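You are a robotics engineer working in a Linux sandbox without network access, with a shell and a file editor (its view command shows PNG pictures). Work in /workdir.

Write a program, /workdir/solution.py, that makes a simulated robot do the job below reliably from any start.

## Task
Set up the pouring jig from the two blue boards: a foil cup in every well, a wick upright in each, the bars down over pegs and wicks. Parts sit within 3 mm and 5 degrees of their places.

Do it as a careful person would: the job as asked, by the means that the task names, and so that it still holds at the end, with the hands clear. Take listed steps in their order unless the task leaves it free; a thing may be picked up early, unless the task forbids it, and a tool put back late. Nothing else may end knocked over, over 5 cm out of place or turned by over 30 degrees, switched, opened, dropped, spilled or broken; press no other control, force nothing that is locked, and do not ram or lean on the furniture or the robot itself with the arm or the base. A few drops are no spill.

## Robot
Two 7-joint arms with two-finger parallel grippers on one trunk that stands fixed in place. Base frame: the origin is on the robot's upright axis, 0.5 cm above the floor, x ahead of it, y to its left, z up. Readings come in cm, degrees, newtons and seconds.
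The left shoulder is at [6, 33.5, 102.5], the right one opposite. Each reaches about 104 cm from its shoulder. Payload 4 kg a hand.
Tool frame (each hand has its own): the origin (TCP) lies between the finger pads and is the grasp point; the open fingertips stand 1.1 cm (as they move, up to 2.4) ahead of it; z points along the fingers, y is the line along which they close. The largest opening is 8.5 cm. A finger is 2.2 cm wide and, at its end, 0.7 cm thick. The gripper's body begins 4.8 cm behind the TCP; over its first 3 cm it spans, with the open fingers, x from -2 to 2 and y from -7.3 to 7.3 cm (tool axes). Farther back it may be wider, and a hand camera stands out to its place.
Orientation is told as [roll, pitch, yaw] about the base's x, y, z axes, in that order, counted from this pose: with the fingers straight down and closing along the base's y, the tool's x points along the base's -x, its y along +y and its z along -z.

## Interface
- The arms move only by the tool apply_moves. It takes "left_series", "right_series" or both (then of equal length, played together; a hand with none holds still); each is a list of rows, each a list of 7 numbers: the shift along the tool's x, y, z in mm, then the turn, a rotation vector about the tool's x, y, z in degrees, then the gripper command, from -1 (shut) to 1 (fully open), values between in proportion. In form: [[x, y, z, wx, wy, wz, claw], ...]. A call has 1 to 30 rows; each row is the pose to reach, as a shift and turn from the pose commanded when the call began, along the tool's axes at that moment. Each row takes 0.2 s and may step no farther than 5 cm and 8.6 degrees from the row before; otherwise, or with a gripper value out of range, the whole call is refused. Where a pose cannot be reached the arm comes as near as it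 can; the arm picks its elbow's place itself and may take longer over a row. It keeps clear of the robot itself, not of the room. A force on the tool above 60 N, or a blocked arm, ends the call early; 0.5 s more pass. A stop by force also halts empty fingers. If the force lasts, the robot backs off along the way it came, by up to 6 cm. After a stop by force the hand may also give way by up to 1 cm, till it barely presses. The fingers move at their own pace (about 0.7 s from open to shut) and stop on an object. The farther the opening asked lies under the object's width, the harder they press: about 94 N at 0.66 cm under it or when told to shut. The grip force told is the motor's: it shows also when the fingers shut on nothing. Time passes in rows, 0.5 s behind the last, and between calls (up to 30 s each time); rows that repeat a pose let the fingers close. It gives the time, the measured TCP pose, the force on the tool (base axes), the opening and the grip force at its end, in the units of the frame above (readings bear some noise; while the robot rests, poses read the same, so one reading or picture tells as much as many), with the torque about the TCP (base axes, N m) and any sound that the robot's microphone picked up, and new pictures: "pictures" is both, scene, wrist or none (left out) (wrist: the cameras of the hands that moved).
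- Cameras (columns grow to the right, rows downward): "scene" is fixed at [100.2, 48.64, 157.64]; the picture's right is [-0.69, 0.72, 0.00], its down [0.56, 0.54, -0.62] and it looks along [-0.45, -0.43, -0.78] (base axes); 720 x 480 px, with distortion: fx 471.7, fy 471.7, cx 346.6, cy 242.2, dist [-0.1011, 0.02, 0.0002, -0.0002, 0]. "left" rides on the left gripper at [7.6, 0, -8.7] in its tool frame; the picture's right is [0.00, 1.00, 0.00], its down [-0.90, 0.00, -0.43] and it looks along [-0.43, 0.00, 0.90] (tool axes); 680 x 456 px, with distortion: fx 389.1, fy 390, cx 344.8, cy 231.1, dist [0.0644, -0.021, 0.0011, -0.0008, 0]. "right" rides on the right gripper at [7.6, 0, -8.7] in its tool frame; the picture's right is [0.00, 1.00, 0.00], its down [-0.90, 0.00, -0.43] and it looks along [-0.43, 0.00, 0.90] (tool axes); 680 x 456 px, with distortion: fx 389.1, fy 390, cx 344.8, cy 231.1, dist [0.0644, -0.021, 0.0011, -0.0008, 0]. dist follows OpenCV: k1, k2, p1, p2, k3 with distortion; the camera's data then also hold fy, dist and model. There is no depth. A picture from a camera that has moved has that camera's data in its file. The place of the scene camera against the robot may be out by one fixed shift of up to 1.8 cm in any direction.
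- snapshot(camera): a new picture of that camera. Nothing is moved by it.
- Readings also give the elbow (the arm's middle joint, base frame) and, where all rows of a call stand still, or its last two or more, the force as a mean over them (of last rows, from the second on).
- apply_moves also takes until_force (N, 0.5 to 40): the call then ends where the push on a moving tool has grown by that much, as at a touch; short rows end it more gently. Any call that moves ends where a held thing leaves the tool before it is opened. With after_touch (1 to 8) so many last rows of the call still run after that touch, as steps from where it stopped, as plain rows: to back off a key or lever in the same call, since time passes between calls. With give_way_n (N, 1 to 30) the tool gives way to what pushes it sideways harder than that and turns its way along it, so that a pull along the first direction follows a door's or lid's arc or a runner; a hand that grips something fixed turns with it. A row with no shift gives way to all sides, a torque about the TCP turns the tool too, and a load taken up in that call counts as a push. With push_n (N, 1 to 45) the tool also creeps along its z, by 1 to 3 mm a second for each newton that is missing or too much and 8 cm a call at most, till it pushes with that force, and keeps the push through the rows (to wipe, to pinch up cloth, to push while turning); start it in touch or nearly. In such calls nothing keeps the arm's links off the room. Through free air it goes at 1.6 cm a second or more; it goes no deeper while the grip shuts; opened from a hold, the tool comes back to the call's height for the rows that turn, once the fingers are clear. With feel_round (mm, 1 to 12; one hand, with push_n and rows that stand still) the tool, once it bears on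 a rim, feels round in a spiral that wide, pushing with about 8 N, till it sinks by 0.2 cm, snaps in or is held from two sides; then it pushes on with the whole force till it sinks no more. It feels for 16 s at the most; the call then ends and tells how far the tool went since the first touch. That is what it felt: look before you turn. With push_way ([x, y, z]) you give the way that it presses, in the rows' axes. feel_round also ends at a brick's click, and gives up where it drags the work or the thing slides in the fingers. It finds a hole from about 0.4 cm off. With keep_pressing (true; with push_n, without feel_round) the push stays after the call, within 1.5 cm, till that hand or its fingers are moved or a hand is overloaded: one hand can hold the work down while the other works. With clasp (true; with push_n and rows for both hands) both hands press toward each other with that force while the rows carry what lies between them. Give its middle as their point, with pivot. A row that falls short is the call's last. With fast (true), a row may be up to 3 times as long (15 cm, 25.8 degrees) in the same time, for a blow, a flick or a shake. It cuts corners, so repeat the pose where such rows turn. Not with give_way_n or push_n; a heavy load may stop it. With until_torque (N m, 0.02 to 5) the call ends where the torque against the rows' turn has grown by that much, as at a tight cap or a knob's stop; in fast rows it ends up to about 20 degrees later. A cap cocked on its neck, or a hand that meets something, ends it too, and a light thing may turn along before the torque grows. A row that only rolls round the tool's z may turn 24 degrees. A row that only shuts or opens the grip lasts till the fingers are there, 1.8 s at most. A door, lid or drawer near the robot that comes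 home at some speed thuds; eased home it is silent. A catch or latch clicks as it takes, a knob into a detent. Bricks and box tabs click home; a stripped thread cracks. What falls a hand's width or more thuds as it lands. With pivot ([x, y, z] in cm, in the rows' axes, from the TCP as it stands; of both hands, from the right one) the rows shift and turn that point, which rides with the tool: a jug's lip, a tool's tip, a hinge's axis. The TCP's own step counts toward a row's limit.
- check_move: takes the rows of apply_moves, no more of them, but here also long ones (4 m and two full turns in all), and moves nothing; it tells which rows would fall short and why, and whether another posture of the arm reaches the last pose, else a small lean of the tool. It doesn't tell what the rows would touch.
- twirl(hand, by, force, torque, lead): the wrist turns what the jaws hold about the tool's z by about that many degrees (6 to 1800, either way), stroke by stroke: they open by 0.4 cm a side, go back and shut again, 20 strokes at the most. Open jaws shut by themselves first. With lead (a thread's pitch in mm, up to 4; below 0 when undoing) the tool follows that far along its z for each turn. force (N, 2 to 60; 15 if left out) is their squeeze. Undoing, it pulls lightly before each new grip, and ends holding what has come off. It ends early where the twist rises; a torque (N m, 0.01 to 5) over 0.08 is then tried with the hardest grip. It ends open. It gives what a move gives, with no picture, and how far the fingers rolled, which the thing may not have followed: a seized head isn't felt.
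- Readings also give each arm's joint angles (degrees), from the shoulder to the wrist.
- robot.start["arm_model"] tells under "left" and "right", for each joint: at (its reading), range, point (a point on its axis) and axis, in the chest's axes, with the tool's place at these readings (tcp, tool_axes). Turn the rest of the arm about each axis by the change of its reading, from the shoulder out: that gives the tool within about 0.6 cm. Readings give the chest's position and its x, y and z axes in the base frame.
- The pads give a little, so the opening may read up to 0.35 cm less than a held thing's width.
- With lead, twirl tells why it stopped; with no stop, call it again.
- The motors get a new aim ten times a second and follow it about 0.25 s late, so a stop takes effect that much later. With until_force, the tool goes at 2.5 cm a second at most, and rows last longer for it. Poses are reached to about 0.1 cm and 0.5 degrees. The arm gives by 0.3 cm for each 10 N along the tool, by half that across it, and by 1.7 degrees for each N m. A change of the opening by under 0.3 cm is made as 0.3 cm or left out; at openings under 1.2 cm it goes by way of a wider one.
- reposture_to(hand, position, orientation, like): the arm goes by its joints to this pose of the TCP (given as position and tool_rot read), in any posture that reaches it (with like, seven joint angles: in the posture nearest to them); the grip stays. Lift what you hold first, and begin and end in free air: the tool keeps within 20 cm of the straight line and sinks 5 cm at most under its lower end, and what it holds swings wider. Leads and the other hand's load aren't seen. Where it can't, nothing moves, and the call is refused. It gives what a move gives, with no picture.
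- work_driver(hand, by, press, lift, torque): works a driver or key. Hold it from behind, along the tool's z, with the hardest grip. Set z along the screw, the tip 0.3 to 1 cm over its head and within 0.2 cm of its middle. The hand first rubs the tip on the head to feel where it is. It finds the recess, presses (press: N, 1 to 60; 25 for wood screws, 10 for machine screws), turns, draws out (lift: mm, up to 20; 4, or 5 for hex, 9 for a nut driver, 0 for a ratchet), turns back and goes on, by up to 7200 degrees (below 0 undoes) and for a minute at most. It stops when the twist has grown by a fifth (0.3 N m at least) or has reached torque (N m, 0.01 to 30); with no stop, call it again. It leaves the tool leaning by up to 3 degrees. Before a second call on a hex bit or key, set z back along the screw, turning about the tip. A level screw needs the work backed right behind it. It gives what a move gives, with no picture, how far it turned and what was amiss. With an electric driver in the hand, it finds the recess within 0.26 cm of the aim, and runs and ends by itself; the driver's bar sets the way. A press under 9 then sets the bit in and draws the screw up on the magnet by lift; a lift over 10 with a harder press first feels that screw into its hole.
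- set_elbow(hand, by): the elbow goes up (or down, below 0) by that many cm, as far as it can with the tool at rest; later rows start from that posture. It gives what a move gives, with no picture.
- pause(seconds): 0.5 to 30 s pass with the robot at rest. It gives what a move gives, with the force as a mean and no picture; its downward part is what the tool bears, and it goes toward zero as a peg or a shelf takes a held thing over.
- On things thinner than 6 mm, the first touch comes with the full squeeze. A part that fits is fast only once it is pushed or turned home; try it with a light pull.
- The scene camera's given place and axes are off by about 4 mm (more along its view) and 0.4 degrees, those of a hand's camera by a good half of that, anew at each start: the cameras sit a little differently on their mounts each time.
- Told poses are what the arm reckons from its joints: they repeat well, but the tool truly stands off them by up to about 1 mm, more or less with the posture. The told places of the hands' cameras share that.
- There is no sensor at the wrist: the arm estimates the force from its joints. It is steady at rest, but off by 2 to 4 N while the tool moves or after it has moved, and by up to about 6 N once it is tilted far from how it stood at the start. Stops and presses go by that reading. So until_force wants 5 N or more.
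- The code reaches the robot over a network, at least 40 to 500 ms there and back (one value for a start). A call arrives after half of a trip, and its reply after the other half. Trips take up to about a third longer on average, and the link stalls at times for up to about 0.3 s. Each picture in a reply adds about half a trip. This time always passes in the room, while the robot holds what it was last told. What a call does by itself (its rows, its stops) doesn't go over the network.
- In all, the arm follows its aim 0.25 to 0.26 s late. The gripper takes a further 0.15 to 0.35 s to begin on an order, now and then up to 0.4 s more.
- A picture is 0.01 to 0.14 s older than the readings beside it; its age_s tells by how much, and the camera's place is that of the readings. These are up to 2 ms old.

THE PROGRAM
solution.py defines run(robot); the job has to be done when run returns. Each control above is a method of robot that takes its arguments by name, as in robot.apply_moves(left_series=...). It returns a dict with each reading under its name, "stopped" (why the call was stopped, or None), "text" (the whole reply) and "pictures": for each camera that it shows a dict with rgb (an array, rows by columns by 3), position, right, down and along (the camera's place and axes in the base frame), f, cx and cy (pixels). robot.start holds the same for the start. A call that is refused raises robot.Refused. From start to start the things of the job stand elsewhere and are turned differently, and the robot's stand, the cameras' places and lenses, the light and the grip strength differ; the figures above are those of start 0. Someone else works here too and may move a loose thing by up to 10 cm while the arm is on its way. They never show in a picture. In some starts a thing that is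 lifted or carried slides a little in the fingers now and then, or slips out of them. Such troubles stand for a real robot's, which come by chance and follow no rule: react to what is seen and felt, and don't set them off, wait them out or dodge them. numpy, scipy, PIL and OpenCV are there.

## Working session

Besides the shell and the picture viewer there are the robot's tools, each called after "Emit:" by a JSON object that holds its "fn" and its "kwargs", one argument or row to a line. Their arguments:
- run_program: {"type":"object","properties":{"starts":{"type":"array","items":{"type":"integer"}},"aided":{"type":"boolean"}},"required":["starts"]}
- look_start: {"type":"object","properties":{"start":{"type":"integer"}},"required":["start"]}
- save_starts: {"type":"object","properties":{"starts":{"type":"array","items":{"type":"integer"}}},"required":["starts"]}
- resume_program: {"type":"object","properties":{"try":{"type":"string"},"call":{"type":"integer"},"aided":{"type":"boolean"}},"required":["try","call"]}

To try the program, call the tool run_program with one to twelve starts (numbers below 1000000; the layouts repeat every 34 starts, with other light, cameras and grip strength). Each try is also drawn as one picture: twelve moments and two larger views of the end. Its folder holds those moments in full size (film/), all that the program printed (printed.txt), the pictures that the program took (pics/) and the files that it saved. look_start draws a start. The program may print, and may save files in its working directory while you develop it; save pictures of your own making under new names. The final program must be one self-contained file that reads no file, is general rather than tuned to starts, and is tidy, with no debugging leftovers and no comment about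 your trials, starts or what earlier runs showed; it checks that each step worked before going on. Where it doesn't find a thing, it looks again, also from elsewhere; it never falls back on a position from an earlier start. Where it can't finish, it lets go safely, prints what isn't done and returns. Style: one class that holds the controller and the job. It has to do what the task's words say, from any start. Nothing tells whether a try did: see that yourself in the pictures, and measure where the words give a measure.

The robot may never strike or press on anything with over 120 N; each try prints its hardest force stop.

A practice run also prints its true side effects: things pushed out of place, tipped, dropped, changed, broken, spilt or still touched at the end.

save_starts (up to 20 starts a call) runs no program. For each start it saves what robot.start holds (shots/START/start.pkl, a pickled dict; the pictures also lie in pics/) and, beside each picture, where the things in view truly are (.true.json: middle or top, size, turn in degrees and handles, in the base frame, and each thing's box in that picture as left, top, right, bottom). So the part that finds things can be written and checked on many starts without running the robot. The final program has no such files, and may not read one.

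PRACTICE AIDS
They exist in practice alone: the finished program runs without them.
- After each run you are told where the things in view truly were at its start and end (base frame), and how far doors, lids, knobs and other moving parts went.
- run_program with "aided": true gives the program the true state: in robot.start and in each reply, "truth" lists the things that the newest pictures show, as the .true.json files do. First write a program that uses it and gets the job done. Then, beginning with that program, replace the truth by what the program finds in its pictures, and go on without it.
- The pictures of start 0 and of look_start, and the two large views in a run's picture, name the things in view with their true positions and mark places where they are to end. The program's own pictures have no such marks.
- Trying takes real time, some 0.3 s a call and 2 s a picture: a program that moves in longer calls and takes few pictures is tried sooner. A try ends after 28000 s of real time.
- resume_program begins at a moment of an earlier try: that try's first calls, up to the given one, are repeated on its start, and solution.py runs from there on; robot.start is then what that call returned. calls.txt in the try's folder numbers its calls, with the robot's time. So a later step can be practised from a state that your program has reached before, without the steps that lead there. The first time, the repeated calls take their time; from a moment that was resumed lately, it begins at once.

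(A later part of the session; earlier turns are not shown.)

```bash
cd /workdir && cat src/p6.py
```

```text
class JigSetter:
    """The controller and the job. One arm works at a time; a step that did not work raises RuntimeError."""

    def __init__(self, robot):
        self.robot, self.state = robot, robot.start
        self.arms = {hand: self.new_arm(hand) for hand in HANDS}
        self.arm = self.arms["left"]
        self.table = TABLE_GUESS
        self.board = {}
        self.loose = {kind.name: [] for kind in KINDS}
        self.seated = {kind.name: {} for kind in KINDS}
        self.astray = []                # wicks that stand off the middle of their cups
        self.rests = []                 # where the bars lay at first
        self.failed = []                # grasps that came to nothing
        self.held = None

    def new_arm(self, hand):
        """What is kept of an arm: its orders, its camera, and the jig's pose as that camera sees it."""
        picture, (position, axes) = self.robot.snapshot(camera=hand)["pictures"][hand], self.pose(hand)
        own = np.stack([picture[k] for k in ("right", "down", "along")], 1)
        camera = Record(told=((picture["position"] - position) @ axes, axes.T @ own), mount=np.zeros(6), grey=0.0)
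        return Record(hand=hand, aim=(position, axes), opening=WIDE_OPEN, camera=camera, jig=None)

    # ------------------------------------------------------------ moving

    def reading(self, name, hand=None):
        return self.state[f"{hand or self.arm.hand}_{name}"]

    def pose(self, hand=None):
        turned = Rotation.from_euler("xyz", self.reading("tool_rot", hand), degrees=True).as_matrix()
        return np.array(self.reading("position", hand), float), turned @ TOLD_ZERO

    def arrived(self):
        (position, axes), (aim, aim_axes) = self.pose(), self.arm.aim
        return np.linalg.norm(position - aim) < 0.2 and np.linalg.norm(axes - aim_axes) < 0.025

    def send(self, poses, **options):
        position, axes = self.arm.aim
        rows = [[*(10 * (p - position) @ axes), *Rotation.from_matrix(axes.T @ a).as_rotvec(degrees=True),
                 2 * self.arm.opening / WIDE_OPEN - 1] for p, a in poses]
        self.state = self.robot.apply_moves(**{self.arm.hand + "_series": np.array(rows).tolist()}, **options)
        self.arm.aim = self.pose() if self.state["stopped"] else poses[-1]
        if self.reading("elbow")[2] < self.table + ELBOW_HEIGHT:
            self.robot.set_elbow(hand=self.arm.hand, by=25)

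    def follow(self, poses, **options):
        """Runs the hand through these poses, one a row; tells whether it got to the last."""
        for first in range(0, len(poses), 21):
            self.send(poses[first:first + 21], **options)
            if not self.arrived():
                self.send([self.arm.aim] * 2)
            if self.state["stopped"] or not self.arrived():
                self.arm.aim = self.pose()
                return False
        return True

    def path(self, *legs):
        """The rows from the present pose through these legs (pose, cm a row), with one more to settle."""
        poses = [self.arm.aim]
        for pose, pace in legs:
            poses += path_between(self.arm.hand, poses[-1], pose, pace)
        return poses[1:] + poses[-1:]

    def raised(self, pose, more=0.0):
        """The pose, lifted till the hand and what it holds are over the pegs."""
        floor = self.table + SAFE_HEIGHT + more + (self.held.kind.hang if self.held else 0.0)
        return shifted(pose, UP * max(floor - lowest(pose, 2.0), 0.0))

    def head_for(self, pose):
        """Goes to a pose, or right over it, without ever coming below the safe height; tells if it got there."""
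        hand, pose = self.arm.hand, self.raised(pose)
        for attempt in range(3):
            if attempt == 1:
                self.unwind(pose)
            way = [in_reach(hand, self.raised(p)) for p in self.path((pose, 3.0 if self.held else 4.0))[:-2]]
            there = self.follow(self.path(*[(p, 4.8) for p in way + [pose] * 3]))
            self.check_hold()
            wound_up = np.abs(self.reading("joint angles")[:5:2]).max() > 110
            if there and (attempt or self.held or not wound_up):
                return True
        return False

    def travel(self, pose):
        if not self.head_for(pose):
            raise RuntimeError(f"the {self.arm.hand} hand did not get where it was sent")

    def unwind(self, pose):
        """Rises, then goes by the joints to a place high over that pose, with the elbow up and the wrist plain."""
        hand = self.arm.hand
        self.follow(self.path((self.raised(self.arm.aim, 12.0), 3.0)))
        wrist = SHOULDER[hand] + turn(UP, heading(pose[0] - SHOULDER[hand])) @ WRIST_ALOFT
        position = (wrist + WRIST_BACK * pose[1][:, 2]).tolist()
        orientation = Rotation.from_matrix(pose[1] @ TOLD_ZERO).as_euler("xyz", degrees=True).tolist()
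        with suppress(self.robot.Refused):
            self.state = self.robot.reposture_to(hand=hand, position=position, orientation=orientation,
                                                 like=plain_joints(hand, pose).tolist())
        print("unwind", hand, np.round(self.pose()[0] - position), np.round(self.reading("joint angles"))) if self.arm.jig is not None else 0  # DEBUG
        self.arm.aim = self.pose()

    def rise(self):
        for _ in range(2):
            if self.follow(self.path((self.raised(self.arm.aim), 1.2))):
                return

    def grip(self, opening):
        self.arm.opening = opening
        self.follow([self.arm.aim])

    def park(self):
        shoulder = SHOULDER[self.arm.hand]
        azimuth = 40 * np.sign(shoulder[1])
        self.travel((shoulder + turn(UP, azimuth) @ [50, 0, 6], tool_axes(azimuth, 5)))

    def use(self, hand):
        """Makes that arm the one at work, with the other out of its way."""
        if hand != self.arm.hand:
            self.park()
            self.arm = self.arms[hand]
        if self.arm.jig is not None:
            self.table = self.arm.jig[2]

    # ------------------------------------------------------------ looking

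    def picture(self):
        picture = self.robot.snapshot(camera=self.arm.hand)["pictures"][self.arm.hand]
        return make_view(picture, self.reading("gripper_width"), self.arm.camera)

    def look(self, middle, stations):
        """Pictures of a place from stations (aim outward, aim to the left, distance, tilts, spin)."""
        self.arm.opening = self.arm.opening if self.held else WIDE_OPEN
        middle, views = np.array([*middle[:2], self.table + 1.5]), []
        outward = turn(UP, heading(middle - SHOULDER[self.arm.hand]))
        for ahead, aside, *station in stations:
            pose = view_pose(self.arm.hand, middle + outward @ [ahead, aside, 0], *station)
            if pose is not None:
                self.head_for(pose)
                views.append(self.picture())
        if not views:
            raise RuntimeError(f"a place is too far for the {self.arm.hand} camera")
        return views

    def find_jig(self, views):
        """Searches these views for the jig, then looks at it from right above."""
        pose = search_jig(views, self.table, (66, 0), (30, 45))
        if pose is not None:
            views = self.look(pose, OVERHEAD_STATIONS)
            pose = search_jig(views[:1], self.table, pose, (24, 24))
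        if pose is None:
            raise RuntimeError("the jig is not in sight")
        return pose, views

    def get_bearings(self, ahead):
        """Finds the table, the jig and the boards, and learns how each camera truly sits."""
        over = {}
        for hand in HANDS:
            self.use(hand)
            over[hand] = self.look([ahead, 0.8 * SHOULDER[hand][1]], [(0, 0, 44, 0, 0, 0)])
        for hand in reversed(HANDS):
            self.use(hand)
            pose, views = self.find_jig(over["left"] + over["right"])
            self.arm.jig = calibrate(views + self.look(pose, CALIBRATION_STATIONS), pose, self.arm.camera)
            if self.arm.jig is None:
                raise RuntimeError("the pictures of the jig do not agree")
            self.table = self.arm.jig[2]
        views = [mounted(view, self.arms[hand].camera.mount) for hand in HANDS for view in over[hand]]
        boards = [search_board(views, self.table, (64, SHOULDER[hand][1]), (32, 45), BOARD_HALF[hand])
                  for hand in HANDS]
        if any(board is None for board in boards):
            raise RuntimeError("a blue board is not in sight")
        self.board = dict(zip(HANDS, boards))

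    def track_jig(self, views):
        """Brings the jig's pose up to date; where it has been moved, finds it anew and tells so."""
        before = self.arm.jig
        pose, found = fit_jig(views, before)
        moved = not found
        if moved:
            pose, views = self.find_jig(self.look(before, [(-3, 0, 40, 0, 0, 0)]))
            pose, found = fit_jig(views, np.r_[pose[:2], before[2], pose[3]], (0.8, 0.5, 0.25))
            pose[3] = before[3] + wrap(pose[3] - before[3], 180)
        if not found:
            raise RuntimeError("the jig is not in sight")
        self.arm.jig = pose
        return moved

    def seat(self, kind, index):
        """A part of that kind as it is to end up."""
        return thing_at(placed(self.arm.jig, [*kind.seats[index], kind.level]), turn(UP, self.arm.jig[3] + 90))

    def empty(self, kind):
        return [index for index in range(len(kind.seats)) if index not in self.seated[kind.name]]

    def lacks(self, kind):
        return sum(part.score > 0.75 for part in self.loose[kind.name]) < len(self.empty(kind))

    def inspect(self):
        """Looks at the jig from all sides, and notes which seats hold a part that sits right."""
        views = self.look(self.arm.jig, JIG_STATIONS)
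        if self.track_jig(views):
            views = self.look(self.arm.jig, JIG_STATIONS)
        self.astray = []
        for kind in reversed(KINDS):
            for index in range(len(kind.seats)):
                self.check_seat(kind, index, views)
        return views

    def check_seat(self, kind, index, views):
        """Notes and tells whether a part sits right in that seat. One view alone gives a rough check."""
        seat, rough = self.seat(kind, index), len(views) == 1
        covered = kind is WICK and index // 2 in self.seated["bar"]
        if kind is WICK and not rough:
            part = fit_tip(views, seat) if covered else search_cup_floor(views, seat)
        else:
            part = kind.fit(views, seat)
        print("sits", kind.name, index, len(views), np.round(part.middle - seat.middle, 2), round(tilt_of(part.axis), 1), round(part.score, 2))  # DEBUG
        self.seated[kind.name].pop(index, None)
        if part.score > (0.25 if rough else 0.45):
            if distance(part, seat) < kind.slack + 0.1 * (rough or covered) and tilt_of(part.axis) < 5 + 5 * rough:
                self.seated[kind.name][index] = part
            elif kind is WICK:
                self.astray.append(thing_at(part.middle, part.axes))
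        return index in self.seated[kind.name]

    def search(self, kind, views, middle, half):
        """The parts of that kind in an area. Wicks are also sought in the cups, and told from the pegs."""
        parts = kind.search(views, self.table, middle, half)
        if kind is not WICK:
            return parts
        parts += [search_toppled(views, cup) for cup in self.seated["cup"].values()
                  if (np.abs(cup.middle[:2] - middle[:2]) < half).all()]
        pegs = placed(self.arm.jig, PEGS)
        return [part for part in best_apart(parts, 0.62, 0.9)
                if np.linalg.norm((pegs - part.middle)[:, :2], axis=1).min() > 0.7 * part.axis[2]]

    def survey(self, kind, views):
        """Finds the loose parts round their board and the jig; where some are missing, round this arm's board too.

        Gives all the views that it used.
        """
        places = [self.arm.jig]
        farther = (WIDE_STATIONS, 18) if self.arm.hand == kind.hand else (BOARD_STATIONS, 11)
        for side, stations, margin in ((kind.hand, BOARD_STATIONS, 11), (self.arm.hand, *farther)):
            places.append(self.board[side])
            views = views + self.look(places[-1], stations)
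            low, high = np.min(places, 0), np.max(places, 0)
            for each in [kind] + [BAR] * (kind is WICK):
                found = self.search(each, views, (low + high) / 2, (high - low)[:2] / 2 + 12 + margin)
                self.loose[each.name] = [
                    part for part in best_apart(found + self.astray * (each is WICK), 0.0, 0.9)
                    if min(gaps(part.middle[None], solid)[0] for solid in self.furniture()[1:]) < margin
                    and all(distance(part, other) > 1.2 for other in self.seated[each.name].values())]
            print("survey", kind.name, [(np.round(p.middle, 1).tolist(), round(tilt_of(p.axis)), round(float(p.score), 2)) for p in self.loose[kind.name]])  # DEBUG
            if not self.lacks(kind):
                break
        self.rests = self.rests or [thing_at(bar.middle, bar.axes) for bar in self.loose["bar"]]
        return views

    def forget(self, kind, part):
        self.loose[kind.name] = [p for p in self.loose[kind.name] if p is not part]
        self.seated[kind.name] = {i: p for i, p in self.seated[kind.name].items() if p is not part}

    # ------------------------------------------------------------ choosing grasps

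    def furniture(self):
        """The table, the jig and the two boards."""
        table = block(self.arm.jig[:3] - 10 * UP, np.eye(3), (200, 200, 10))
        boards = [slab(np.r_[pose[:2], self.table, pose[3]], BOARD_HALF[side], BOARD_TOP)
                  for side, pose in self.board.items()]
        return [table, slab(self.arm.jig, JIG_HALF, JIG_TOP)] + boards

    def obstacles(self, but):
        """The pegs, and all parts but one."""
        solids = [tube(peg, UP, 0.0, (0.25, PEG_TOP)) for peg in placed(self.arm.jig, PEGS * [1, 1, 0])]
        for kind in KINDS:
            for part in self.loose[kind.name] + list(self.seated[kind.name].values()):
                if part is not but:
                    solids += kind.solids(part)
        return solids

    def failures_at(self, point):
        return [axes for position, axes in self.failed if np.linalg.norm((point - position)[:2]) < 2.5]

    def doubt(self, pose):
        """What it costs to try a grasp again that is like one that failed."""
        return sum(2.0 * max(1 - np.linalg.norm(pose[1] - axes), 0) for axes in self.failures_at(pose[0]))

    def best_pose(self, hand, options, opening, solids):
        return cheapest(hand, [(cost + self.doubt(pose), pose) for cost, pose in options], opening, solids)

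    def plan_transfer(self, hand, kind, part, goal, shift=0.0):
        """The best plan for taking a part (once it has been shifted so) and setting it down at goal, or None."""
        solids, plans = self.furniture() + self.obstacles(part), []
< truncated lines 295-336 >
...plans.append((3 + take_cost + put_cost, Record(take=take, opening=opening, put=put)))
        print("righting", round(least(plans)[0], 1), opening, round(take_cost, 1), [(round(tilt_of(-p[1][:, 2])), round(twist_of(hand, p))) for q in [least(plans)[1]] if q for p in (q.take, q.put)])  # DEBUG
        return least(plans)[1]

    # ------------------------------------------------------------ taking and placing

    def measure(self, kind, part):
        """Brings a part's place up to date from close by; tells False where a doubtful part proves to be none."""
        views = self.look(part.middle, CLOSE_STATIONS)
        found = self.search(kind, views, part.middle, (kind.span, kind.span))
        if not lies(kind, part):
            found += best_apart([kind.fit(views, part)], 0.45 if kind is WICK else 0.75, 0.0)
        found = [p for p in found if distance(p, part) < 1.5]
        if found:
            vars(part).update(vars(max(found, key=lambda p: p.score - distance(p, part) / 3)))
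        elif part.score > 0.8 or not lies(kind, part):
            raise RuntimeError(f"a {kind.name} is not where it was seen")
        return bool(found)

    def approach(self, kind, part, pose):
        """Goes over a part and makes sure that it is still there."""
        self.travel(pose)
        again = kind.fit([self.picture()], part)
        print("approach", kind.name, np.round(part.middle, 2), round(part.score, 2), np.round(again.middle - part.middle, 2), round(again.score, 2), round(tilt_of(-pose[1][:, 2])))  # DEBUG
        if again.score < 0.35 or distance(again, part) > 1.0:
            raise RuntimeError(f"a {kind.name} has been moved")

    def take(self, kind, pose, opening):
        """Goes down round a part, grips it and lifts it."""
        closing = pose[1][:, 1]
        near = shifted(pose, 1.5 * (UP - closing[2] * closing))
        self.grip(opening)
        self.follow(self.path((self.raised(near), 1.0), (near, 0.5), (pose, 0.3)), until_force=8)
        if np.linalg.norm(self.pose()[0] - pose[0]) > 0.3:
            raise RuntimeError(f"something is in the way beside a {kind.name}")
        self.close_on(kind)
        self.held = Record(kind=kind, taken=self.pose())
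        self.check_hold()
        self.rise()
        self.check_hold()

    def close_on(self, kind):
        """Grips a part. On a foil cup the fingers come in by tiny steps, at most one past their first touch."""
        if kind is not CUP:
            return self.grip(max(kind.width - 0.6, 0.0))
        forces = [0.0]
        for opening in (3.83, 3.79, 3.75, 3.72, 3.69):
            if self.arm.opening < opening + 0.35:
                self.grip(opening + 0.4)
            self.grip(opening)
            forces.append(self.squeeze())
            if forces[-1] > 3 * FELT or forces[-2] > FELT:
                break
        if max(forces) < FELT:
            raise RuntimeError("the fingers found no cup")

    def squeeze(self):
        """The grip force as a mean of several readings, in which even a light touch shows."""
        forces = [self.reading("grip_force")]
        while len(forces) < 4 and sum(forces) < 1.2:
            self.state = self.robot.pause(seconds=0.5)
            forces.append(self.reading("grip_force"))
        return np.mean(forces)

    def check_hold(self):
        if self.held:
            kind, width = self.held.kind, self.reading("gripper_width")
            fits = max(0.4 * kind.width, kind.width - 0.45) < width < 2 * kind.width
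            if not fits or "left the" in (self.state["stopped"] or ""):
                self.held = None
                raise RuntimeError(f"the {kind.name} is not in the fingers")

    def put(self, pose):
        """Lowers what is held to that pose, making up for what the arm falls short by; lets go and rises clear."""
        self.travel(pose)
        pose = shifted(pose, (pose[0] - self.pose()[0]) * [0.8, 0.8, 0])
        kind, near = self.held.kind, shifted(pose, 0.7 * UP)
        down = self.path((self.raised(pose), 1.0), (near, kind.pace))
        if self.follow(down, until_force=kind.push) or self.pose()[0][2] < near[0][2] + 0.5:
            self.follow(self.path((pose, 0.2)) + [pose], until_force=7)
        self.check_hold()
        print("put", kind.name, np.round(self.pose()[0] - pose[0], 2), self.reading("wrist_force"))  # DEBUG
        if self.pose()[0][2] > near[0][2] + 0.2:
            raise RuntimeError(f"a {kind.name} caught on something on its way down")
        self.held = None
        self.grip(kind.release)
        self.rise()

    def fetch(self, kind, part, make_plan):
        """Measures a part, plans, takes it and carries it over the pose for setting it down.

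        Gives that pose, or None where there is no plan.
        """
        self.failed.append((part.middle, np.zeros((3, 3))))
        plan = self.measure(kind, part) and make_plan()
        if not plan:
            return None
        self.failed[-1] = part.middle, plan.take[1]
        self.approach(kind, part, plan.take)
        self.take(kind, plan.take, plan.opening)
        self.travel(plan.put)
        return plan.put

    def transfer(self, kind, part, goal):
        """Brings a part to the place that goal() gives; tells whether a way to do so was found."""
        if not self.fetch(kind, part, lambda: self.plan_transfer(self.arm.hand, kind, part, goal())):
            return False
        self.forget(kind, part)
        view, over = self.picture(), self.pose()
        print("held", kind.name, np.round(riding(part, self.held.taken, over).middle, 2).tolist(), np.round(riding(part, self.held.taken, over).axes, 4).tolist())  # DEBUG
        part = slid(kind, view, between_pads(riding(part, self.held.taken, over), over))
        print("slid", np.round(part.middle, 2), round(tilt_of(part.axis), 1), round(part.score, 2))  # DEBUG
        if part.score < 0.5:
            self.held = self.held if self.squeeze() > FELT else None
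            raise RuntimeError(f"the {kind.name} is not in the fingers as it was taken")
        jig, found = fit_jig([view], self.arm.jig)
        if not found or np.abs(placed(jig, PEGS) - placed(self.arm.jig, PEGS)).max() > 0.2:
            self.track_jig(self.look(self.arm.jig, OVERHEAD_STATIONS))
        self.put(self.plan_seating(kind, riding(between_pads(part, over), over, self.pose()), goal()))
        return True

    def stand_up(self, wick):
        """Stands a lying wick up on the board, if need be after laying it down handier; tells whether it stands."""
        for _ in range(3):
            pose = self.fetch(WICK, wick, lambda: (self.plan_righting(wick, WICK.opening)
                                                   or self.plan_righting(wick, NARROW_OPEN)))
            if pose is None:
                break
            after = riding(wick, self.held.taken, pose)
            self.put(pose)
            self.failed.pop()
            vars(wick).update(vars(wick_on(foot_of(after), UP if tilt_of(after.axis) < 30 else after.axis, 1.0)))
            if not lies(WICK, wick):
                return True
        return False

    def find_fallen(self, views):
        """A bar that stands on its edge or leans, seen in these views and again from close by; or None."""
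        solids = self.furniture() + [block(bar.middle, bar.axes, BAR_HALF + 2 * UP)
                                     for bar in self.loose["bar"] + list(self.seated["bar"].values())]
        bar = search_fallen(views, self.table, solids)
        return bar and search_fallen(self.look(bar.middle, JIG_STATIONS), self.table, solids)

    def lay_flat(self, views):
        """Where a bar is missing because it has fallen, lays it on the board; tells whether it moved one."""
        bar = self.lacks(BAR) and self.find_fallen(views)
        if not bar:
            return False
        hand, roll, level = self.arm.hand, wrap(bar.pose[3], 180), axes_along(bar.axes[:, 0])
        if abs(roll) < 38:
            kind, tipping, height = BAR, 0, 1.0
            bar = thing_at(bar.middle + abs(roll) / 140 * UP, level @ turn([1, 0, 0], roll / 2.5))
        else:
            kind, tipping, height = BAR_ON_EDGE, np.copysign(40, -roll), 2.2
            bar = thing_at(bar.middle + 0.6 * UP, level)
        goals = [thing_at(spot + height * UP, turn(UP, self.board[hand][3] + yaw) @ turn([1, 0, 0], tipping))
                 for spot, yaw in product(self.free_spots(None), (90, -90))]
        for goal in goals:
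            plan = self.plan_transfer(hand, kind, bar, goal)
            if plan:
                self.travel(plan.take)
                self.take(kind, plan.take, plan.opening)
                self.put(plan.put)
                return True
        return any(self.nudge(kind, bar, goal) for goal in goals[:2])

    def nudge(self, kind, bar, goal):
        """Pushes a bar along its length till it can be gripped, but not off the table; tells whether it did."""
        hand, solids = self.arm.hand, self.furniture() + self.obstacles(bar)
        nearest = min(bar.middle[0] - 1, self.board[hand][0] - 5)
        for length, way in product((2.0, 4.0, 6.0, 8.0), (bar.axes[:, 0], -bar.axes[:, 0])):
            stroke = (length + 1.5) * way * [1, 1, 0]
            pose = cheapest(hand, pushing_poses(bar, way, stroke, solids), 0.0, solids)[1]
            on_table = bar.middle[0] + length * way[0] > nearest
            if pose and on_table and self.plan_transfer(hand, kind, bar, goal, length * way):
                self.travel(pose)
                self.grip(0.0)
                if not self.follow(self.path((pose, 0.5), (shifted(pose, stroke), 0.4)), until_force=12):
                    raise RuntimeError("a bar would not slide")
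                self.follow(self.path((shifted(self.arm.aim, -0.7 * way), 0.4)))
                self.rise()
                bar.middle = bar.middle + (length + 1.0) * way
                return True
        return False

    def let_go(self):
        """Puts back what the hand still holds, and leaves it open over the pegs."""
        if not self.held and self.arm.opening < WIDE_OPEN:
            self.grip(min(self.reading("gripper_width") + 0.5, WIDE_OPEN))
        self.rise()
        if self.held:
            with suppress(RuntimeError):
                self.travel(self.held.taken)
                self.put(shifted(self.held.taken, 0.1 * UP))
        if self.held:
            kind, self.held = self.held.kind, None
            self.grip(kind.release)
        self.rise()

    # ------------------------------------------------------------ the job

    def serve(self, kind, index):
        """Fills a seat with the handiest part; tells whether there was one that this arm can bring there.

        For a seat that the arm on the parts' side cannot reach, the other arm may also take a seated part.
        """
        seat, jig = self.seat(kind, index), self.furniture()[1]
        reaches = {hand: self.plan_transfer(hand, kind, seat, seat) for hand in {kind.hand, self.arm.hand}}
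        if not reaches[self.arm.hand]:
            return False

        def bring(part):
            return self.transfer(kind, part, lambda: self.seat(kind, index))

        def bother(part):
            on_jig = gaps(part.middle[None] - 2.5 * UP, jig)[0] < 0.5
            return (len(self.failures_at(part.middle)) + lies(kind, part) - 5 * on_jig + min(distance(part, seat), 5)
                    + 30 * max(0.78 - part.score, 0) - part.score / 2)
        spare = [] if reaches[kind.hand] else list(self.seated[kind.name].values())
        parts = [p for p in sorted(self.loose[kind.name], key=bother) + spare if len(self.failures_at(p.middle)) < 6]
        if not (any((not lies(kind, part) or self.stand_up(part)) and bring(part) for part in parts)
                or kind is BAR and any(self.nudge(BAR, bar, seat) and bring(bar) for bar in self.loose["bar"])):
            return False
        self.grip(WIDE_OPEN)
        if not self.check_seat(kind, index, [self.picture()]):
            raise RuntimeError(f"a {kind.name} does not seem to sit right")
        self.failed.pop()
        return True

    def uncover(self, kind):
        """Takes back a bar that lies over a seat whose cup or wick is not right; tells whether there was one."""
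        seats = np.reshape([self.seat(kind, index).middle for index in self.empty(kind)], (-1, 3))
        bars = [bar for bar in self.loose["bar"] + list(self.seated["bar"].values())
                if any(gaps(seats, bar_solids(bar)[0]) < CUP_RADIUS) and len(self.failures_at(bar.middle)) < 2]
        rests = [rest for rest in self.rests if all(distance(rest, bar) > 2.5 for bar in self.loose["bar"])]
        return any(self.transfer(BAR, bar, lambda: rest) for bar, rest in product(bars, rests))

    def fill(self, kind):
        """Serves the empty seats: first where a loose part is near, then from far to near. Tells if all were."""
        def order(index):
            seat = self.seat(kind, index)
            return (min([distance(part, seat) for part in self.loose[kind.name]] + [4.0]),
                    -np.linalg.norm(seat.middle - SHOULDER[self.arm.hand]))
        return all([self.serve(kind, index) for index in sorted(self.empty(kind), key=order)])

    def work(self):
        """Inspects the jig and fills its lowest unfinished layer, over and over, till all is seen to sit right."""
        most, setbacks, helping = 0, 0, False
        while setbacks < 10:
            try:
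                if not self.board:
                    self.get_bearings((62, 60, 70, 54)[setbacks % 4])
                views = self.inspect()
                kind = next((kind for kind in KINDS if self.empty(kind)), None)
                if kind is None:
                    return
                count = sum(len(seats) for seats in self.seated.values())
                most, setbacks = max(most, count), 0 if count > most else setbacks
                if (self.arm.hand == kind.hand) == helping:
                    self.use(HANDS[self.arm.hand == "left"])
                    views = self.inspect()
                views = self.survey(kind, views)
                cleared = self.lay_flat(views) if kind is BAR else self.uncover(kind)
                if not cleared:
                    helping = not self.fill(kind) and not helping
            except (RuntimeError, ValueError, self.robot.Refused) as mishap:
                print(f"Looking again: {mishap}.")
                self.let_go()
            setbacks += 1

    def run(self):
        try:
            self.work()
        except Exception as trouble:
            print(f"Giving up: {trouble!r}.")
            print(__import__("traceback").format_exc()[-900:])  # DEBUG
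        with suppress(RuntimeError, self.robot.Refused):
            self.let_go()
            self.park()
        for kind in KINDS:
            if self.empty(kind):
                print(f"Not done: {len(self.empty(kind))} of the {len(kind.seats)} {kind.name}s are not in place.")


def run(robot):
    JigSetter(robot).run()
```

```bash
cd /workdir && cat t64.py && python3 t64.py 049
```

```text
# the last overhead inspection picture of each run of a batch
import cv2,glob,os,sys,numpy as np
I=[]
for d in [d for p in sys.argv[1:] for d in sorted(glob.glob(f'/workdir/runs/{p}*'))]:
    F=sorted(glob.glob(d+'/pics/*.png'),key=lambda f:int(os.path.basename(f).split('_')[0]))
    im=cv2.resize(cv2.imread(F[-1]),(408,274),interpolation=cv2.INTER_AREA); cv2.putText(im,d.split('start')[-1],(4,20),0,.7,(0,0,255),2); I.append(im)
I+=[I[0]*0]*(-len(I)%4)
cv2.imwrite('v.png',np.vstack([np.hstack(I[i:i+4]) for i in range(0,len(I),4)]))
```

View /workdir/v.png

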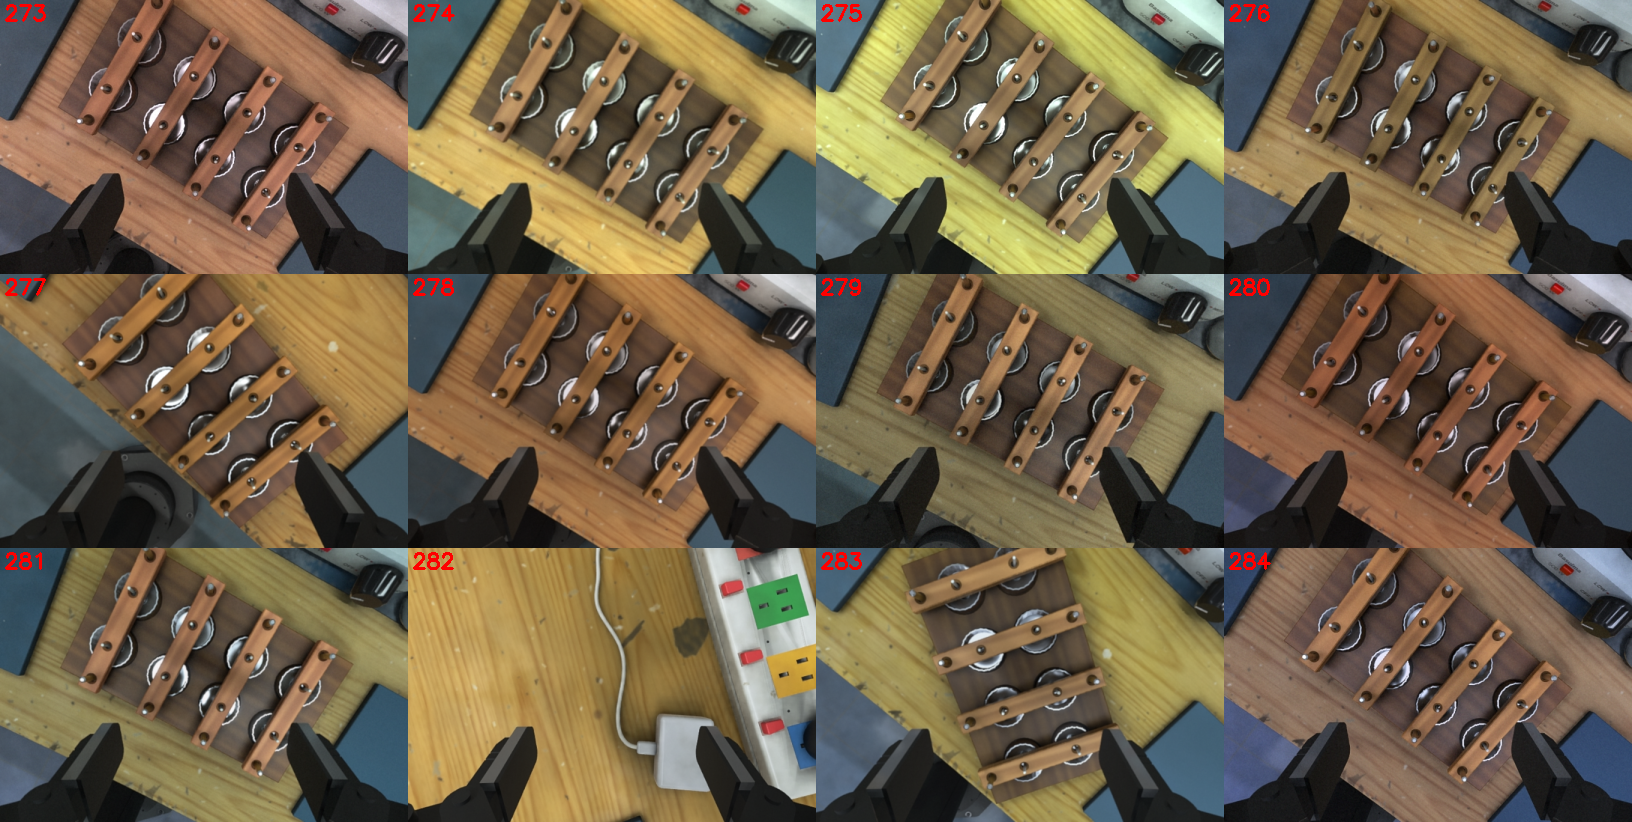

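```bash
cd /workdir && sed -n 290,340p src/p6.py; cat lib.py; cat t11.py
```

```text
        return cheapest(hand, [(cost + self.doubt(pose), pose) for cost, pose in options], opening, solids)

    def plan_transfer(self, hand, kind, part, goal, shift=0.0):
        """The best plan for taking a part (once it has been shifted so) and setting it down at goal, or None."""
        solids, plans = self.furniture() + self.obstacles(part), []
        part = thing_at(part.middle + shift, part.axes)
        for grip in kind.grips:
            take_cost, take = self.best_pose(hand, grip_poses(kind, part, grip), kind.opening, solids)
            put_cost, put = self.best_pose(hand, grip_poses(kind, goal, grip), kind.release, solids)
            plans.append((take_cost + put_cost, Record(take=take, opening=kind.opening, put=put)))
        return least(plans)[1]

    def plan_seating(self, kind, part, seat):
        """The pose, near the present one, that brings the held part from where it is into its seat."""
        turns = [seat.axes @ turn(UP, azimuth) @ part.axes.T for azimuth in kind.azimuths]
        options = [(10 * np.linalg.norm(rotation - np.eye(3)),
                    carried(self.pose(), part.middle, rotation, seat.middle + kind.drop * UP)) for rotation in turns]
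        pose = cheapest(self.arm.hand, options, kind.release, self.furniture() + self.obstacles(None), 0.25)[1]
        if pose is None:
            raise RuntimeError(f"the {kind.name} cannot be seated as it is held")
        return pose

    def free_spots(self, but):
        """Places on the working arm's board that are far from all parts and from the bars' rails."""
        board, half = self.board[self.arm.hand], BOARD_HALF[self.arm.hand]
        grid = level_grid([0, 0, BOARD_TOP], half - 3, 0.5).reshape(-1, 3)
        spots = placed(np.r_[board[:2], self.table, board[3]], grid)
        solids = self.obstacles(but) + [bar_solids(rest)[0] for rest in self.rests]
        room = np.min([gaps(spots + 1.5 * UP, solid) for solid in solids], 0)
        return peaks(room, spots, min(4.0, room.max() - 0.1), 5.0, 4)

    def plan_righting(self, wick, opening):
        """A plan for taking a lying wick and standing it up, or else for laying it down handier; or None."""
        hand, solids = self.arm.hand, self.furniture() + self.obstacles(wick)
        spots, plans = self.free_spots(wick), []
        for lean in np.r_[np.arange(20, 150, 7.5), -np.arange(20, 150, 7.5)]:
            options = [option for option in crossing_poses(wick, lean) if tilt_of(-option[1][1][:, 2]) < 63]
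            take_cost, take = self.best_pose(hand, options, opening, solids + wick_solids(wick)[1:])
            if take:
                take = sunk(take, solids[:4])
                options = standing_poses(wick, take, lean, spots) + laying_poses(hand, wick, take, spots)
                put_cost, put = cheapest(hand, options, WICK.release, solids)
                plans.append((take_cost + put_cost, Record(take=take, opening=opening, put=put)))
        take_cost, take = self.best_pose(hand, tab_poses(wick), opening, solids)
        if take:
            put_cost, put = cheapest(hand, laying_poses(hand, wick, take, spots), WICK.release, solids)
            plans.append((3 + take_cost + put_cost, Record(take=take, opening=opening, put=put)))
        print("righting", round(least(plans)[0], 1), opening, round(take_cost, 1), [(round(tilt_of(-p[1][:, 2])), round(twist_of(hand, p))) for q in [least(plans)[1]] if q for p in (q.take, q.put)])  # DEBUG
        return least(plans)[1]

    # ------------------------------------------------------------ taking and placing
import glob,pickle,time
exec(''.join(open(f).read() for f in sorted(glob.glob('/workdir/src/p[0-9].py'))))
from data import *; from mont import mont
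np.set_printoptions(precision=2,suppress=True,linewidth=200)
CAL=pickle.load(open('/workdir/cal.pkl','rb'))
def views_of(s,L,tag,h=HANDS): return [make_view(d['pictures'][d['cam']],8.5,CAL[s][d['cam']]) for d in L if d['tag']==tag and d['cam'] in h]
def bgr(v): return np.ascontiguousarray(v.rgb[...,::-1].astype(np.uint8))
def draw(im,v,P,col=(0,0,255),closed=False,k=1): cv2.polylines(im,[np.round(((project(v,P)+.5)*k-.5)*16).astype(np.int32)],closed,col,1,cv2.LINE_AA,4)
def crop(v,P,r=3.2,n=220,im=None):
    p=project(v,P); k=n/(2*r*scale_at(v,P)); M=np.array([[k,0,n/2-k*p[0]],[0,k,n/2-k*p[1]]])
    return cv2.warpAffine(bgr(v) if im is None else im,M,(n,n),flags=cv2.INTER_CUBIC),M
def dots(im,M,v,P,col=(0,0,255)):
    for p in project(v,np.reshape(P,(-1,3))): cv2.circle(im,tuple(int(round(a)) for a in M@[*p,1]),1,col,-1)
def grey(a,lo,hi): return cv2.cvtColor(np.clip((a-lo)/(hi-lo)*255,0,255).astype(np.uint8),cv2.COLOR_GRAY2BGR)
import builtins,os
class Log:
    def __init__(s,d):
        s.d=sorted(glob.glob(f'/workdir/runs/*{d}'))[-1]; s.start,s.calls=pickle.load(open(s.d+'/log.pkl','rb')); F=sorted(glob.glob(s.d+'/pics/*.png'),key=lambda f:int(os.path.basename(f).split('_')[0])); s.files=dict(zip(s.shots()[::-1],F[::-1]))
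    def reply(s,n):
        d=dict(s.calls[n-1][2]); d['pictures']={c:{**p,'rgb':cv2.imread(s.files[n])[...,::-1].copy()} for c,p in d['pictures'].items()}; return d
    def shots(s,a=0,b=9999): return [i+1 for i,c in enumerate(s.calls) if c[0]=='snapshot' and a<=i+1<=b]
    def state(s,n):
        while n>0 and s.calls[n-1][0]=='snapshot': n-=1
        return s.calls[n-1][2] if n else s.start
    def truth(s,n,name=''): return [t for t in s.calls[n-1][2].get('truth',[]) if name in t['name']]
    def setup(s):
        f=s.d+'/setup.pkl'
        if not os.path.exists(f):
            j=JigSetter(Replay(s,True)); j.get_bearings(); pickle.dump((j.camera,j.jig,j.board),open(f,'wb'))
        s.camera,s.jig,s.board=pickle.load(open(f,'rb')); return s
    def view(s,n):
        (h,p),=s.reply(n)['pictures'].items(); return make_view(p,s.state(n)[h+'_gripper_width'],s.camera[h])
    def views(s,a,b): return [s.view(n) for n in s.shots(a,b)]
    def seat(s,kind,i,h=None): s.arm=Record(jig=s.jig[h or kind.hand]); return JigSetter.seat(s,kind,i)
class Replay:
    class Refused(Exception): pass
    def __init__(s,L,loose=False): s.L=L; s.start=L.start; s.n=0
    def __getattr__(s,name):
        def f(**k):
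            s.n+=1; assert s.L.calls[s.n-1][0]==name,(s.n,name); return s.L.reply(s.n)
        return f
import re,ast
def notes(L,pat=''):
    return [(int(m[1]),m[2]) for m in (re.match(r'\[(\d+)\] (.*)',l) for l in open(L.d+'/notes.txt')) if m and re.match(pat,m[2])]
KIND={k.name:k for k in KINDS}
def helds(L):
    for n,t in notes(L,'held '):
        m=re.match(r'held (\w+) (\[.*?\]) (\[\[.*\]\])',t); yield n,KIND[m[1]],thing_at(np.array(ast.literal_eval(m[2])),np.array(ast.literal_eval(m[3])))
def runs(p): return [os.path.basename(d) for d in sorted(glob.glob(f'/workdir/runs/{p}*'))]
def trace(L,a,b):
    N=notes(L)
    for n in range(a,b+1):
        name,k,d=L.calls[n-1]
        if name=='snapshot': print(n,'pic')
        else:
            h='left' if 'left_series' in k else 'right'; r=k.get(h+'_series',[[0]*7])
            print(n,h[0],len(r),round((r[-1][6]+1)*4.25,2),np.array(d[h+'_position']),np.round(d[h+'_tool_rot']),'F',np.round(d[h+'_wrist_force']),'w',d[h+'_gripper_width'],d[h+'_grip_force'],(d['stopped'] or '')[:60])
        for m,t in N:
            if m==n and not t.startswith('stop'): print('    ',t[:150])
def pose_at(L,n,h):
    s=L.state(n); return np.array(s[h+'_position'],float), Rotation.from_euler("xyz", s[h+"_tool_rot"], degrees=True).as_matrix()@np.diag([-1.,1,-1])
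def hand_at(L,n): return list(L.calls[n-1][2]['pictures'])[0]
def planner(L,h='right'):
    j=JigSetter.__new__(JigSetter); j.arm=Record(hand=h,jig=L.jig[h],camera=L.camera[h]); j.table=L.jig[h][2]; j.board=L.board
    j.loose={k.name:[] for k in KINDS}; j.seated={k.name:{} for k in KINDS}; j.failed=[]; j.held=None; j.astray=[]
    return j
from lib import *
import sys
L=Log(sys.argv[1]).setup()
a=[int(x) for x in sys.argv[2:]]
for i in range(0,len(a),2): trace(L,a[i],a[i+1]); print()
```

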